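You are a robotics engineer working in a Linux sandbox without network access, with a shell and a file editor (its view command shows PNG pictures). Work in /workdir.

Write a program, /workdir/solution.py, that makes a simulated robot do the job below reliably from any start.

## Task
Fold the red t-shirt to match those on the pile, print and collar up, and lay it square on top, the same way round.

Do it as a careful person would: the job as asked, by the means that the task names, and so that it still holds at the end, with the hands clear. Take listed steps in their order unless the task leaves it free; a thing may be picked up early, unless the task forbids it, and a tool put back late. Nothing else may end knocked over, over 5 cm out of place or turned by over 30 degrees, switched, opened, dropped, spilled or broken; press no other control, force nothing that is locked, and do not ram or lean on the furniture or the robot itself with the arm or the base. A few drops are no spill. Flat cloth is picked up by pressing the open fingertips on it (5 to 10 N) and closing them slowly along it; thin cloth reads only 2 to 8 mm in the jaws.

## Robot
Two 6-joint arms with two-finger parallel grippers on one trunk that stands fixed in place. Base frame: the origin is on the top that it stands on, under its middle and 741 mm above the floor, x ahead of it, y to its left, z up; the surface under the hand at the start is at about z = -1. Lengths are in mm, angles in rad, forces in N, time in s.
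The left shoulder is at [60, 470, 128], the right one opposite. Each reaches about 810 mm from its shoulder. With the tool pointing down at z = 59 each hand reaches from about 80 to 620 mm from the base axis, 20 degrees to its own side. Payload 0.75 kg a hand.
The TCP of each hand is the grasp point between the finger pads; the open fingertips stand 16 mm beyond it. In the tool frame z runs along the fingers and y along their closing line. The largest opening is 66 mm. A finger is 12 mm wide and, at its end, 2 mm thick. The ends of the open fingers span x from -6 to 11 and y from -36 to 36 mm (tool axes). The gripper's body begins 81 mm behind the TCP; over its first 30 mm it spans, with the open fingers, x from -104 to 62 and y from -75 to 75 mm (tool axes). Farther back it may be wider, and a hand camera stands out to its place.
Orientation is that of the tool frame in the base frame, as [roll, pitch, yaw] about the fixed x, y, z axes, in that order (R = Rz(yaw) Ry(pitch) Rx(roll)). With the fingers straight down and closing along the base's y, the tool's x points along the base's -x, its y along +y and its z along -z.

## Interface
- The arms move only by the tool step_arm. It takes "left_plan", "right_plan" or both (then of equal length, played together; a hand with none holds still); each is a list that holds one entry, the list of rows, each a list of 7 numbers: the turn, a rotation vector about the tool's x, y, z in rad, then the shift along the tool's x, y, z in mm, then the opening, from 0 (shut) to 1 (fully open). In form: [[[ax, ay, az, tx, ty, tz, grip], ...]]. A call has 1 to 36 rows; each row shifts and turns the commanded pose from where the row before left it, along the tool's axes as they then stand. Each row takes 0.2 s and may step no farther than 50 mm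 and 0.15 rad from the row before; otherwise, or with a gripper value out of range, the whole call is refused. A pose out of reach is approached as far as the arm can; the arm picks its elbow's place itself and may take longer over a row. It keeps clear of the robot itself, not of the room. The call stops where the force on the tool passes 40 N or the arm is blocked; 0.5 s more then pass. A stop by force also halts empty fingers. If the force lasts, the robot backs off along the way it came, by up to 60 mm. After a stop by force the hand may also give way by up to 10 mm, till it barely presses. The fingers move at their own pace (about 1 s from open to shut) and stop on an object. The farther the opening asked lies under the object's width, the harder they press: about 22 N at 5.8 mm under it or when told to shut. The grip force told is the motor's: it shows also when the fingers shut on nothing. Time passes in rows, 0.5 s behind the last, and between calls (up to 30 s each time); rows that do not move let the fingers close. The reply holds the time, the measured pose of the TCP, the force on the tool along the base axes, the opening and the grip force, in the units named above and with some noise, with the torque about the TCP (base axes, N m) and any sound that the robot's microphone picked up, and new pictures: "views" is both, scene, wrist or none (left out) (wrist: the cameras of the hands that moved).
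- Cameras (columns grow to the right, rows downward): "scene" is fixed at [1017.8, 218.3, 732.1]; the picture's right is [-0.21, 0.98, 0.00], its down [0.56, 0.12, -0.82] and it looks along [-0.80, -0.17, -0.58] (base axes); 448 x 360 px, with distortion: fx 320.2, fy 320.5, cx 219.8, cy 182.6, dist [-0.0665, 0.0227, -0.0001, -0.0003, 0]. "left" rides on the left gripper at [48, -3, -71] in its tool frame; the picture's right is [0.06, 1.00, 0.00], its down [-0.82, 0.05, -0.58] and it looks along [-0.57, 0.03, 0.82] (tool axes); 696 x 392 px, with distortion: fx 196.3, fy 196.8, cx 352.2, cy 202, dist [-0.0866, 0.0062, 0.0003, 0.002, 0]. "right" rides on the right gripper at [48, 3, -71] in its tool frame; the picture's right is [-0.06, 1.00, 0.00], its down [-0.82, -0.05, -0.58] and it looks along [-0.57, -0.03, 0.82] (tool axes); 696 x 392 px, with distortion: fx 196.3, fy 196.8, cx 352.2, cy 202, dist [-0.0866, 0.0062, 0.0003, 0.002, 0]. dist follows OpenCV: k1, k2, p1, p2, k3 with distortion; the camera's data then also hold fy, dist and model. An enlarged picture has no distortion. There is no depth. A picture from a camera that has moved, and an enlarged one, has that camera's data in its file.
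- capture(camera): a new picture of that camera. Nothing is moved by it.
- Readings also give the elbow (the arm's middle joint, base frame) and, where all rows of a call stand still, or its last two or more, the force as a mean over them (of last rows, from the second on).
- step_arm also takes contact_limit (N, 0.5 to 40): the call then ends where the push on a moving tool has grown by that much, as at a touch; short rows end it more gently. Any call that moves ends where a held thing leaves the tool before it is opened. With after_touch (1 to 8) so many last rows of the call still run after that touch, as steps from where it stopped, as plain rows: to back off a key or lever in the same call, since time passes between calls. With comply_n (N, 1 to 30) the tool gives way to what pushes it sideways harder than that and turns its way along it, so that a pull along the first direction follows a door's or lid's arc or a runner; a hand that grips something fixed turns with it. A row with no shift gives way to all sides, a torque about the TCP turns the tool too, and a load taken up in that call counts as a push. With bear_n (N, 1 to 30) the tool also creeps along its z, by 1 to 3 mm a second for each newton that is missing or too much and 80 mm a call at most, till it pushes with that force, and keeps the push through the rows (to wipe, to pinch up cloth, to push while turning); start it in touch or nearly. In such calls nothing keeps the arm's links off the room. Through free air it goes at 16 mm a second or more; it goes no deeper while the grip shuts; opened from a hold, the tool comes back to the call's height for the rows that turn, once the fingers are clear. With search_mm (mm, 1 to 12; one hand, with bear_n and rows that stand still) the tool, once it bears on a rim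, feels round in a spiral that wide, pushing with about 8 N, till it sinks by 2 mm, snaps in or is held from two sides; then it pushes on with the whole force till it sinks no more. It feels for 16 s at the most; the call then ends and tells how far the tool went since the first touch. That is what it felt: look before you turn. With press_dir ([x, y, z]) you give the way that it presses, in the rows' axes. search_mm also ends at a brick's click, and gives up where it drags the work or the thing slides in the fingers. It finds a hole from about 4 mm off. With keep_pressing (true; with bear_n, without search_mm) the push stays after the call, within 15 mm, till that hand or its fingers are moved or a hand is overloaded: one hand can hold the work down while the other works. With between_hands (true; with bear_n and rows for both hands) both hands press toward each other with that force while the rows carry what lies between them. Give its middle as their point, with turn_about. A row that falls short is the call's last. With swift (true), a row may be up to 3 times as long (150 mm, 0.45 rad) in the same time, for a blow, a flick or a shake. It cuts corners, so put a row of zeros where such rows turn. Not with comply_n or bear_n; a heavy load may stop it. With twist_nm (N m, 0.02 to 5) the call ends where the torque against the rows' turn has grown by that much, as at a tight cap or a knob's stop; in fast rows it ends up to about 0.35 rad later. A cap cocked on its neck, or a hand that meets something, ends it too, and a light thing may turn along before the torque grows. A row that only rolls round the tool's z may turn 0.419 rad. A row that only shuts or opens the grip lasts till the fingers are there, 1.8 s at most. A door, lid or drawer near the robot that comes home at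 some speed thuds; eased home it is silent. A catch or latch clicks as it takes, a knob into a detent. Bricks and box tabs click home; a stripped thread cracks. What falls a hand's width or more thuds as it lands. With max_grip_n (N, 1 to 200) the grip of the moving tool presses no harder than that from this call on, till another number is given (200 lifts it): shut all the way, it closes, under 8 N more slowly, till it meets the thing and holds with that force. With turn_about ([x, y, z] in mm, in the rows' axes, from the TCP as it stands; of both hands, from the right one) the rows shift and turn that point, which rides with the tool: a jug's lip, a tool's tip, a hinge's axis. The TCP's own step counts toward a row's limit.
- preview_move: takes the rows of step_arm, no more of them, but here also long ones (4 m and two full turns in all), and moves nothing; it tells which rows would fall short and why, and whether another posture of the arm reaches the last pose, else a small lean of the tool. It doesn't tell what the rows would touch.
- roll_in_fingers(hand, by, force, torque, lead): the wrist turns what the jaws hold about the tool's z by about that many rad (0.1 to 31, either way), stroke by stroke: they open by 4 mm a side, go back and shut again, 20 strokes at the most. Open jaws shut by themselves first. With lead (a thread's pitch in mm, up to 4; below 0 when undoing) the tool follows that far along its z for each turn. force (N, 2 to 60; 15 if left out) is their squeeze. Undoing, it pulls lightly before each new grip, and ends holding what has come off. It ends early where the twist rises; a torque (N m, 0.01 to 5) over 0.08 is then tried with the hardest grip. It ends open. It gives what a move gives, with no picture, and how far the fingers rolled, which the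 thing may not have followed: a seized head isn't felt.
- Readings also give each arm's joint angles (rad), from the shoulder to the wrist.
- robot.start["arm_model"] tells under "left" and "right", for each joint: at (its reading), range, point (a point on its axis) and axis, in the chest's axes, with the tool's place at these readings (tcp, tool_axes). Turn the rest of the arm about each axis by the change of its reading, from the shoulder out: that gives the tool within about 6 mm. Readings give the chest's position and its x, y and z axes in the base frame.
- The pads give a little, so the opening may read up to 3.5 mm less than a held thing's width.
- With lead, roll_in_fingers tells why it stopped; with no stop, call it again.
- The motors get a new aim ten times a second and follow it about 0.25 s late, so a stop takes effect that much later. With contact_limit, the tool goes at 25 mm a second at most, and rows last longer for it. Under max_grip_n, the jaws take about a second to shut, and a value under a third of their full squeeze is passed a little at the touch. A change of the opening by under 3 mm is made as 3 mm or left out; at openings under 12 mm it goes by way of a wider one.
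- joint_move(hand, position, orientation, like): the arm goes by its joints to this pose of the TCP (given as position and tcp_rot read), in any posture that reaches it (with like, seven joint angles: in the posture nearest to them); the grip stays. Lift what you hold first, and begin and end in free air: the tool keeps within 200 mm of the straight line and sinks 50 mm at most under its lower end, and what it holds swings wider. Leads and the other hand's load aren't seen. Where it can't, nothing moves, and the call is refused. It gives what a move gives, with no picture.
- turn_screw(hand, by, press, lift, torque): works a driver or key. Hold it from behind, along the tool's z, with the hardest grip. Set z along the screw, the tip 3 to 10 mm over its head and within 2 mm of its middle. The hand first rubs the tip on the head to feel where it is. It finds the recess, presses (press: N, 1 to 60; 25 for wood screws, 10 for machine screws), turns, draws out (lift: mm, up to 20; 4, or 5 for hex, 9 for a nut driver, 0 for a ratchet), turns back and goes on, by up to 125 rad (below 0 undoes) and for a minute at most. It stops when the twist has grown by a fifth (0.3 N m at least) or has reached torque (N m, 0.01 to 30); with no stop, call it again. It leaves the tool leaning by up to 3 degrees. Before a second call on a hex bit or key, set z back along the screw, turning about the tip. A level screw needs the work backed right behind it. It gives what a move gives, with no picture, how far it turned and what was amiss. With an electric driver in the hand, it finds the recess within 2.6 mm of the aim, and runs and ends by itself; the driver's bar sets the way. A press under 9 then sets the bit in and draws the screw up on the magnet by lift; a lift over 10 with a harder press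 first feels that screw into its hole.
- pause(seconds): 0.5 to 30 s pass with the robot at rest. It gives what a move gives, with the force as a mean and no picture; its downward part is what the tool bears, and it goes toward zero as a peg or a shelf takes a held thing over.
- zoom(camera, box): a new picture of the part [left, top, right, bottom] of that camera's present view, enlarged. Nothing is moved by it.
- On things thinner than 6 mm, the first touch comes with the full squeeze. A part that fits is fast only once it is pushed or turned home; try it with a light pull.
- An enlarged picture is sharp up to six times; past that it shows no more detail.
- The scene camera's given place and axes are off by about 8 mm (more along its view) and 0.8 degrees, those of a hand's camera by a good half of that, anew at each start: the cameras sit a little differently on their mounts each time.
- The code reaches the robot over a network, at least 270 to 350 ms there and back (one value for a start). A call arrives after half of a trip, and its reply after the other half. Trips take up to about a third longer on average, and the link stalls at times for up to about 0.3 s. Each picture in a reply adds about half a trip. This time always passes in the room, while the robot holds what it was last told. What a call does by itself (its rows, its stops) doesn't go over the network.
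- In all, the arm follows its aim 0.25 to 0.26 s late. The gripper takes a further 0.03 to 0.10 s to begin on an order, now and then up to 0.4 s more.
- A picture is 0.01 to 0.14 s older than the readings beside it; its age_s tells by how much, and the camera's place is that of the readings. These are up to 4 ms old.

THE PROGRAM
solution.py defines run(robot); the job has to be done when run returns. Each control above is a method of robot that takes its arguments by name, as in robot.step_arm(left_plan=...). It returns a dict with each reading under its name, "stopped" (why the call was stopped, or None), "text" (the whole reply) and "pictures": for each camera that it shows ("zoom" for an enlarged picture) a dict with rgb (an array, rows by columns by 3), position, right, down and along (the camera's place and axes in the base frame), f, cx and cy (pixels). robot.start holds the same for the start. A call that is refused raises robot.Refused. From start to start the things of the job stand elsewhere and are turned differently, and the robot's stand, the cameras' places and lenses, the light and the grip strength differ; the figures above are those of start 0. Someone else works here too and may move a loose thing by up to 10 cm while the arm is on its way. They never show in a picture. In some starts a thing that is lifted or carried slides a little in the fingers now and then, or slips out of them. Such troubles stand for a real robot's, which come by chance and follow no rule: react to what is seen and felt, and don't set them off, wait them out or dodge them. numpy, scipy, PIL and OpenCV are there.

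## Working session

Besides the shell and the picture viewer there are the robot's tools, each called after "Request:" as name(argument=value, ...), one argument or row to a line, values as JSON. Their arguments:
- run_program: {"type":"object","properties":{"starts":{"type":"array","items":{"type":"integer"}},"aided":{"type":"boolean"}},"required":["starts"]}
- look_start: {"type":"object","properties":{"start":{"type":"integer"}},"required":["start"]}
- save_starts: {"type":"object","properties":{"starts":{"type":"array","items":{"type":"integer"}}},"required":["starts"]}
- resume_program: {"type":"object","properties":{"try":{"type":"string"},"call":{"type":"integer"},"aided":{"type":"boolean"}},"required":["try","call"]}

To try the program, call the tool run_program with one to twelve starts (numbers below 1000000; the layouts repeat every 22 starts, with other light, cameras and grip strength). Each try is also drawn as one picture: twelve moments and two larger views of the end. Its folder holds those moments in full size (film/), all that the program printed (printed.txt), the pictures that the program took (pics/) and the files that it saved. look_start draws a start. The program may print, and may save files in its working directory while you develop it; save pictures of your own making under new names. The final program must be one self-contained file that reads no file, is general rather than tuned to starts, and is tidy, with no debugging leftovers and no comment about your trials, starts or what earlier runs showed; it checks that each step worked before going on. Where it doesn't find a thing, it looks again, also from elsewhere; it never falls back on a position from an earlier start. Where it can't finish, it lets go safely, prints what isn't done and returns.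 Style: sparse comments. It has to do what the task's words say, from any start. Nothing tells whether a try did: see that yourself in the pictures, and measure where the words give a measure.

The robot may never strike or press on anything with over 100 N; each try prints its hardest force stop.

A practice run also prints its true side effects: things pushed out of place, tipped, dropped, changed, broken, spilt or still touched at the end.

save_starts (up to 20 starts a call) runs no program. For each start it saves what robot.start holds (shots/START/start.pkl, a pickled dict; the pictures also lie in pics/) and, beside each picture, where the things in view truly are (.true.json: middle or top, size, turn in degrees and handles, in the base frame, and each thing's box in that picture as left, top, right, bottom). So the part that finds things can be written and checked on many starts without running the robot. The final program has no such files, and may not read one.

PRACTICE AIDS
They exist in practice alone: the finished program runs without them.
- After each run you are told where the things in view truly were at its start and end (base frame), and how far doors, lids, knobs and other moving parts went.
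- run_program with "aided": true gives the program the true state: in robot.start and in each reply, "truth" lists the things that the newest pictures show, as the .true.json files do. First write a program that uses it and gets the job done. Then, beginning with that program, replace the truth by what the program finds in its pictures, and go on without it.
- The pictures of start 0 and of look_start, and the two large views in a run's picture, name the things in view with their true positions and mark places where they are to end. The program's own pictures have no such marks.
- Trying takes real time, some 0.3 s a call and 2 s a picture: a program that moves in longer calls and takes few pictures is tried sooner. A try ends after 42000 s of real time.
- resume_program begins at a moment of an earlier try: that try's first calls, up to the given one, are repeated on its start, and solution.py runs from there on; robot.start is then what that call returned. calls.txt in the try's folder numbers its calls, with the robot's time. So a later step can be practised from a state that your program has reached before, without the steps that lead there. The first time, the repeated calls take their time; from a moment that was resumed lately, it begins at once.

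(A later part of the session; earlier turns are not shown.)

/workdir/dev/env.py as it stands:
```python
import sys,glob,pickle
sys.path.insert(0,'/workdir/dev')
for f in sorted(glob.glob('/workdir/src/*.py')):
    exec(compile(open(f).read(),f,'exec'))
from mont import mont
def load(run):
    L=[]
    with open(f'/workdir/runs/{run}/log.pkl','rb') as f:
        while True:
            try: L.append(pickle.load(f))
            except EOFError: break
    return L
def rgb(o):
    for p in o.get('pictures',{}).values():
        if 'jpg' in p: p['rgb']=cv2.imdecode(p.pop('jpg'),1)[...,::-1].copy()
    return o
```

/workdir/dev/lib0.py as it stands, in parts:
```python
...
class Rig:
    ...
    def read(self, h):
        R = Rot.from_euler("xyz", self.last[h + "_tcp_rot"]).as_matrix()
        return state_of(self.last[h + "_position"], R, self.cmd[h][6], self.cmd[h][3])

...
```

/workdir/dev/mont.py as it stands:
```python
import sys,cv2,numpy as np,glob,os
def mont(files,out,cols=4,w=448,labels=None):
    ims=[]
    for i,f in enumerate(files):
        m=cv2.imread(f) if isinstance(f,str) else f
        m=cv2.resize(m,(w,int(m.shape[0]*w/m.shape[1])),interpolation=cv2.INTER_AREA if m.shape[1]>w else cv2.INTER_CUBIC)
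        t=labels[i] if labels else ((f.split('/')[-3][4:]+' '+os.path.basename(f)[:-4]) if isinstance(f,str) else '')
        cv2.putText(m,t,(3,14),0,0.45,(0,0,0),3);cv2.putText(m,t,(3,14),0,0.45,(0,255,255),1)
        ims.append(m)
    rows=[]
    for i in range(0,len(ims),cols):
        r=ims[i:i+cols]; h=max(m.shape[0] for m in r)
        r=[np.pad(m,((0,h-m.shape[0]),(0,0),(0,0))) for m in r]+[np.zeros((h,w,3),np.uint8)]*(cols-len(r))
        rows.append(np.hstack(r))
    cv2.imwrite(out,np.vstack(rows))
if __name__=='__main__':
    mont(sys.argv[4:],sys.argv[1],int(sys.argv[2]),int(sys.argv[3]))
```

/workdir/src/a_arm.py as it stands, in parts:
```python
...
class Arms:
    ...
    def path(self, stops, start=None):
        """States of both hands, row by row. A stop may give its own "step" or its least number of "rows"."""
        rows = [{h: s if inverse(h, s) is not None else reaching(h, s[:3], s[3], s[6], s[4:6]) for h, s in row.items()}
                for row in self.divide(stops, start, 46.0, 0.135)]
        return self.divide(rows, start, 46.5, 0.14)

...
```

Request:
run_program(
  starts=[113,121,116,14,119,16,5,122],
  aided=true,
)

```text
start 113: the program ran to its end; ended at 30 s after 11 calls; force stops 0; side effects: none; picture: runs/012_start113/film.png
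truly, at the start (base frame, mm): red t-shirt middle [319.0, -258.0, 24.0], its own corners (two of the hem, then the upper outer ends) [[399.0, -271.0, -4.0], [328.0, -229.0, -1.0], [323.0, -172.0, -5.0], [383.0, -342.0, -5.0]], the middle of its top edge [219.0, -244.0, 3.0], 18% lying open; folded red t-shirt middle [402.0, 345.0, 25.0], turned 113.0 degrees; folded red t-shirt middle [394.0, 337.0, 4.0], turned 111.0 degrees
truly, at the end (base frame, mm): red t-shirt middle [319.0, -258.0, 24.0], its own corners (two of the hem, then the upper outer ends) [[399.0, -271.0, -4.0], [328.0, -229.0, -1.0], [323.0, -172.0, -5.0], [383.0, -342.0, -5.0]], the middle of its top edge [219.0, -244.0, 3.0], 18% lying open; folded red t-shirt middle [402.0, 345.0, 25.0], turned 113.0 degrees; folded red t-shirt middle [394.0, 337.0, 4.0], turned 111.0 degrees
CRASH <run_path>.Setback: no pile in view
real 79 s

start 121: the program ran to its end; ended at 241 s after 53 calls; force stops 0; side effects: none; picture: runs/012_start121/film.png
truly, at the start (base frame, mm): red t-shirt middle [331.0, -61.0, 23.0], its own corners (two of the hem, then the upper outer ends) [[411.0, -61.0, -6.0], [334.0, -30.0, -2.0], [320.0, 25.0, -6.0], [407.0, -133.0, -6.0]], the middle of its top edge [229.0, -63.0, 2.0], 18% lying open; folded red t-shirt middle [325.0, 448.0, 24.0], turned 92.0 degrees; folded red t-shirt middle [316.0, 447.0, 3.0], turned 89.0 degrees
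truly, at the end (base frame, mm): red t-shirt middle [342.0, -199.0, 3.0], its own corners (two of the hem, then the upper outer ends) [[192.0, 6.0, -5.0], [394.0, 52.0, -3.0], [315.0, -283.0, 21.0], [166.0, -243.0, -6.0]], the middle of its top edge [388.0, -386.0, -5.0], 57% lying open
shake turn turn turn 240.4
real 3007 s

start 116: the program ran to its end; ended at 135 s after 32 calls; force stops 0; side effects: none; picture: runs/012_start116/film.png
truly, at the start (base frame, mm): red t-shirt middle [302.0, -158.0, 25.0], its own corners (two of the hem, then the upper outer ends) [[381.0, -168.0, -3.0], [309.0, -128.0, 0.0], [303.0, -71.0, -4.0], [368.0, -239.0, -4.0]], the middle of its top edge [201.0, -145.0, 4.0], 18% lying open; folded red t-shirt middle [192.0, 259.0, 26.0], turned 118.0 degrees; folded red t-shirt middle [186.0, 251.0, 5.0], turned 116.0 degrees
truly, at the end (base frame, mm): red t-shirt middle [443.0, -212.0, 12.0], its own corners (two of the hem, then the upper outer ends) [[348.0, -250.0, -3.0], [463.0, -78.0, 2.0], [456.0, 14.0, 4.0], [456.0, -439.0, 14.0]], the middle of its top edge [376.0, -212.0, 2.0], 30% lying open; folded red t-shirt middle [192.0, 259.0, 26.0], turned 118.0 degrees; folded red t-shirt middle [186.0, 251.0, 5.0], turned 116.0 degrees
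shake shake 133.9
real 1669 s

start 14: the program ran to its end; ended at 277 s after 61 calls; force stops 0; side effects: js pile was pushed out of place; picture: runs/012_start14/film.png
truly, at the start (base frame, mm): red t-shirt middle [228.0, -171.0, 21.0], its own corners (two of the hem, then the upper outer ends) [[307.0, -158.0, -7.0], [227.0, -140.0, -4.0], [205.0, -87.0, -8.0], [314.0, -230.0, -8.0]], the middle of its top edge [127.0, -188.0, 1.0], 18% lying open; folded red t-shirt middle [230.0, 196.0, 22.0], turned 60.0 degrees; folded red t-shirt middle [220.0, 193.0, 2.0], turned 57.0 degrees
truly, at the end (base frame, mm): red t-shirt middle [328.0, -177.0, -1.0], its own corners (two of the hem, then the upper outer ends) [[198.0, 71.0, -4.0], [403.0, 49.0, 0.0], [291.0, -290.0, 13.0], [104.0, -270.0, -8.0]], the middle of its top edge [377.0, -258.0, -7.0], 60% lying open; folded red t-shirt middle [277.0, 277.0, 22.0], turned 57.0 degrees; folded red t-shirt middle [268.0, 275.0, 2.0], turned 55.0 degrees
shake turn turn turn 276.8
real 3023 s

start 119: the program ran to its end; ended at 261 s after 59 calls; force stops 2, the hardest at 51 N; side effects: none; picture: runs/012_start119/film.png
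truly, at the start (base frame, mm): red t-shirt middle [117.0, 153.0, 26.0], its own corners (two of the hem, then the upper outer ends) [[39.0, 171.0, -2.0], [107.0, 124.0, 1.0], [108.0, 67.0, -3.0], [59.0, 241.0, -3.0]], the middle of its top edge [217.0, 132.0, 5.0], 18% lying open; folded red t-shirt middle [219.0, -259.0, 27.0], turned -104.0 degrees; folded red t-shirt middle [229.0, -260.0, 6.0], turned -106.0 degrees
truly, at the end (base frame, mm): red t-shirt middle [341.0, 197.0, 5.0], its own corners (two of the hem, then the upper outer ends) [[196.0, -31.0, -2.0], [383.0, -52.0, 4.0], [311.0, 297.0, 24.0], [145.0, 295.0, 4.0]], the middle of its top edge [401.0, 330.0, -2.0], 61% lying open; folded red t-shirt middle [219.0, -259.0, 27.0], turned -104.0 degrees; folded red t-shirt middle [229.0, -260.0, 6.0], turned -106.0 degrees
shake turn !a move ended early: stopped in row 22 (l turn !a move ended early: stopped in row 7 (le 260.0
real 2979 s

start 16: the program ran to its end; ended at 180 s after 42 calls; force stops 0; side effects: none; picture: runs/012_start16/film.png
truly, at the start (base frame, mm): red t-shirt middle [402.0, -169.0, 26.0], its own corners (two of the hem, then the upper outer ends) [[480.0, -190.0, -2.0], [413.0, -141.0, 1.0], [414.0, -84.0, -3.0], [458.0, -259.0, -3.0]], the middle of its top edge [303.0, -145.0, 5.0], 17% lying open; folded red t-shirt middle [349.0, 290.0, 27.0], turned 67.0 degrees; folded red t-shirt middle [339.0, 287.0, 6.0], turned 64.0 degrees
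truly, at the end (base frame, mm): red t-shirt middle [394.0, -212.0, 7.0], its own corners (two of the hem, then the upper outer ends) [[304.0, -122.0, 9.0], [459.0, -13.0, 23.0], [198.0, -106.0, 2.0], [487.0, -454.0, 8.0]], the middle of its top edge [303.0, -357.0, -2.0], 53% lying open; folded red t-shirt middle [349.0, 290.0, 27.0], turned 67.0 degrees; folded red t-shirt middle [339.0, 287.0, 6.0], turned 64.0 degrees
shake turn shake 179.2
real 2379 s

start 5: the program ran to its end; ended at 180 s after 42 calls; force stops 0; side effects: none; picture: runs/012_start5/film.png
truly, at the start (base frame, mm): red t-shirt middle [278.0, -218.0, 27.0], its own corners (two of the hem, then the upper outer ends) [[357.0, -202.0, -1.0], [275.0, -187.0, 2.0], [251.0, -136.0, -2.0], [367.0, -274.0, -2.0]], the middle of its top edge [178.0, -240.0, 6.0], 18% lying open; folded red t-shirt middle [262.0, 222.0, 28.0], turned 97.0 degrees; folded red t-shirt middle [250.0, 214.0, 7.0], turned 95.0 degrees
truly, at the end (base frame, mm): red t-shirt middle [367.0, -209.0, 8.0], its own corners (two of the hem, then the upper outer ends) [[285.0, -119.0, 12.0], [445.0, -7.0, 25.0], [171.0, -97.0, -2.0], [464.0, -459.0, 23.0]], the middle of its top edge [272.0, -360.0, -1.0], 53% lying open; folded red t-shirt middle [262.0, 222.0, 28.0], turned 97.0 degrees; folded red t-shirt middle [250.0, 214.0, 7.0], turned 95.0 degrees
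shake turn shake 179.5
real 2313 s

start 122: the program ran to its end; ended at 133 s after 32 calls; force stops 0; side effects: none; picture: runs/012_start122/film.png
truly, at the start (base frame, mm): red t-shirt middle [349.0, -24.0, 28.0], its own corners (two of the hem, then the upper outer ends) [[422.0, -59.0, -1.0], [366.0, 2.0, 2.0], [377.0, 58.0, -1.0], [387.0, -122.0, -1.0]], the middle of its top edge [257.0, 19.0, 7.0], 18% lying open; folded red t-shirt middle [352.0, 441.0, 29.0], turned 87.0 degrees; folded red t-shirt middle [343.0, 440.0, 8.0], turned 85.0 degrees
truly, at the end (base frame, mm): red t-shirt middle [456.0, -190.0, 12.0], its own corners (two of the hem, then the upper outer ends) [[330.0, -168.0, 6.0], [491.0, -59.0, 6.0], [490.0, 25.0, 9.0], [460.0, -453.0, 21.0]], the middle of its top edge [387.0, -203.0, 5.0], 30% lying open
shake shake 132.8
real 1677 s
```

```bash
cd /workdir; cat > dev/looks.py <<'E'
"""python3 dev/looks.py run cols width starts.. : all look mosaics after the survey"""
exec(open('/workdir/dev/env.py').read())
ims=[];labs=[]
pat=os.environ.get('PAT','look')
for s in sys.argv[4:]:
    d=f'/workdir/runs/{int(sys.argv[1]):03d}_start{s}'
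    import re
    m=re.search(r'pile \[ *[-\d.]+ +([-\d.]+)',open(d+'/verbose.txt').read()); mir=float(m[1])<0
    for f in sorted(glob.glob(d+'/m*.jpg'))[int(os.environ.get('FROM',1)):]:
        if not re.search(pat,os.path.basename(f)): continue
        im=cv2.imread(f); ims.append(im[130:630,190:750] if not mir else im[130:630,500:1060]); labs.append(f'{s} {os.path.basename(f)[1:-4]}')
mont(ims,'/workdir/pics/a.png',int(sys.argv[2]),int(sys.argv[3]),labs)
E
python3 dev/looks.py 12 6 330 121 116 14 119 16 5 122
```

```text
(no output)
```

View /workdir/pics/a.png

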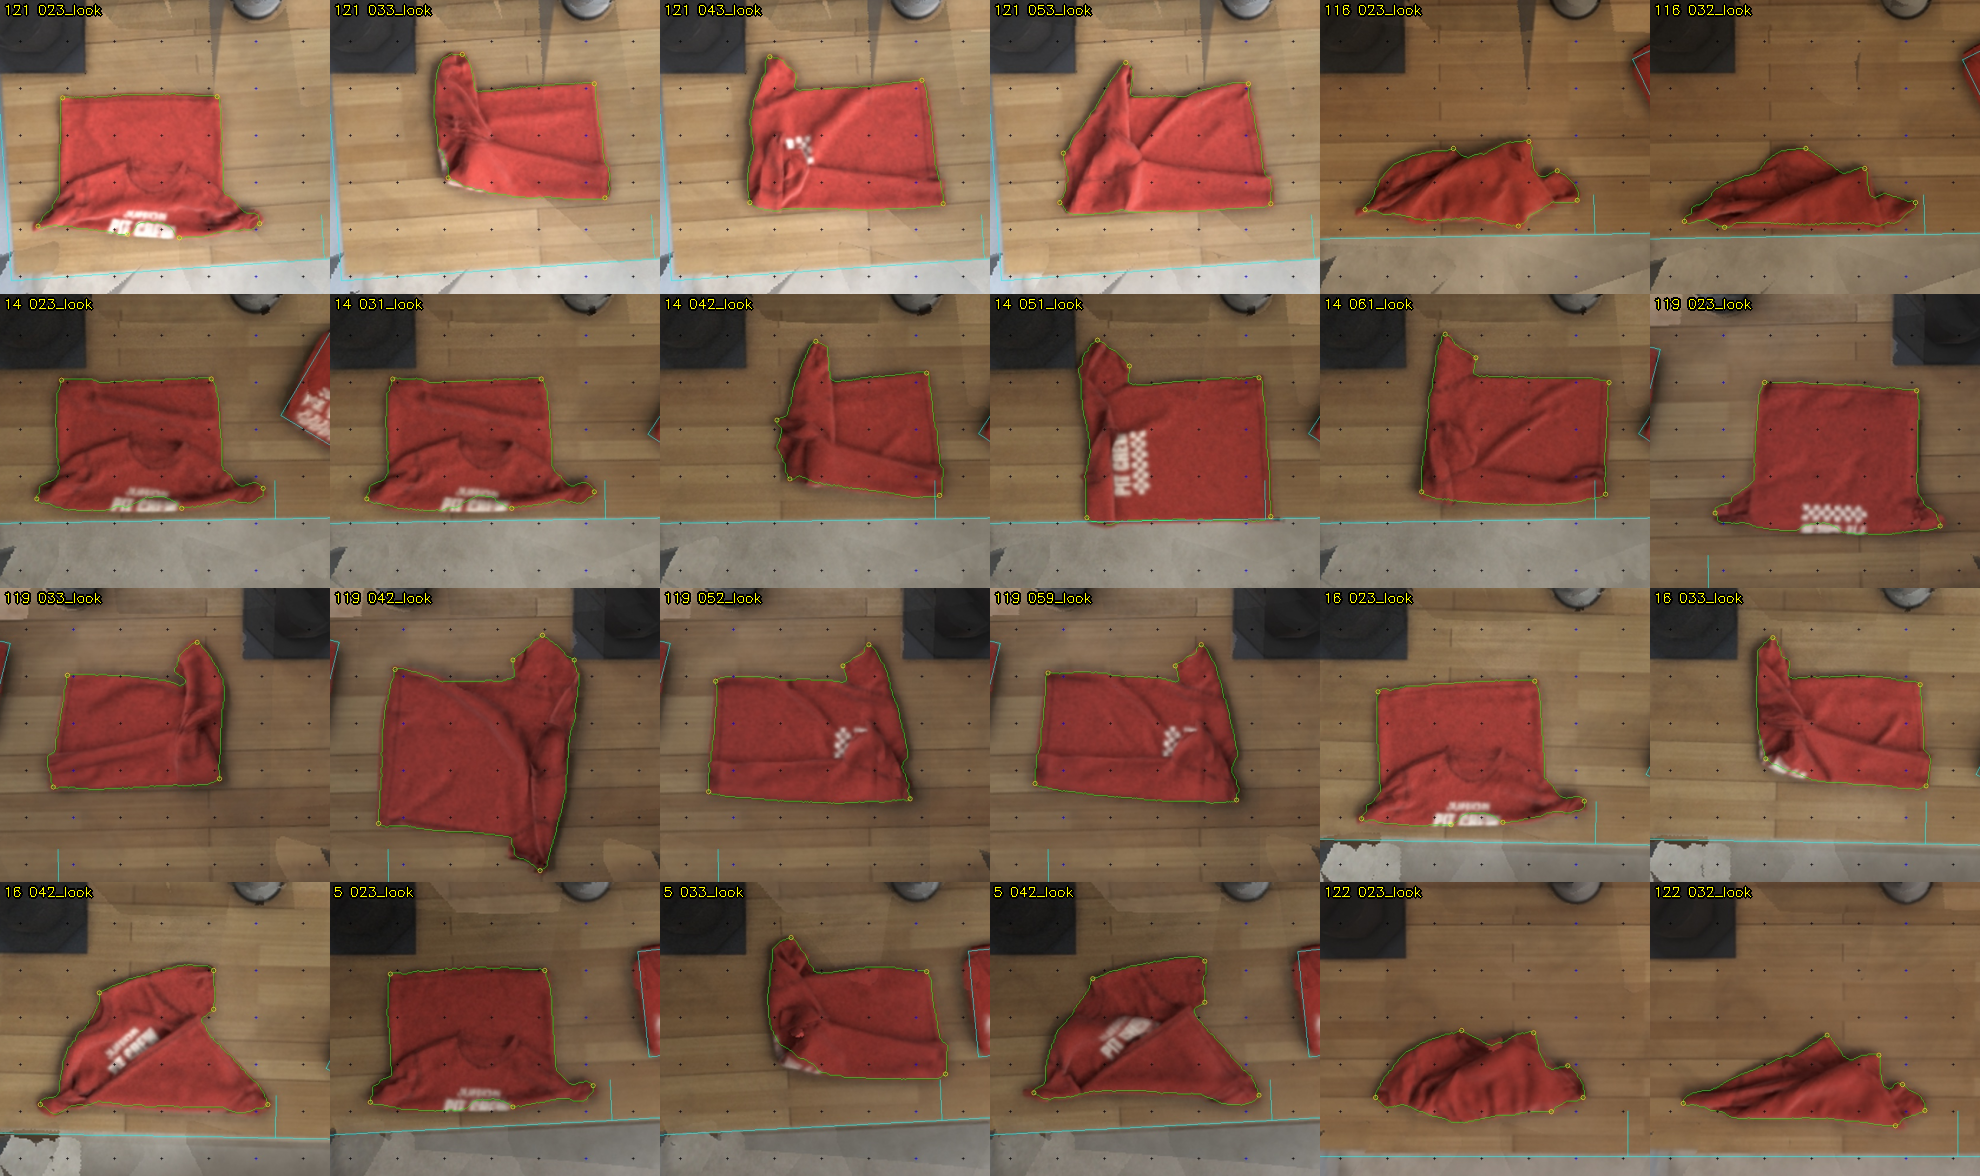

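```bash
cd /workdir && python3 - <<'E'
exec(open('dev/env.py').read())
ims=[];labs=[]
for r,ns in [('012_start14',None),('012_start16',None),('012_start5',None),('012_start116',None),('012_start122',None),('012_start119',None),('009_start113',None),('009_start116',None)]:
    for n,what,kw,o in load(r):
        if what=='step_arm' and 'scene' in o['pictures'] and o['left_gripper_width']<9 and o['left_position'][2]>350:
            im=rgb(o)['pictures']['scene']['rgb'][...,::-1].copy(); ims.append(im); labs.append(f'{r} #{n}')
mont(ims,'pics/a.png',5,400,labs)
E
```

```text
(no output)
```

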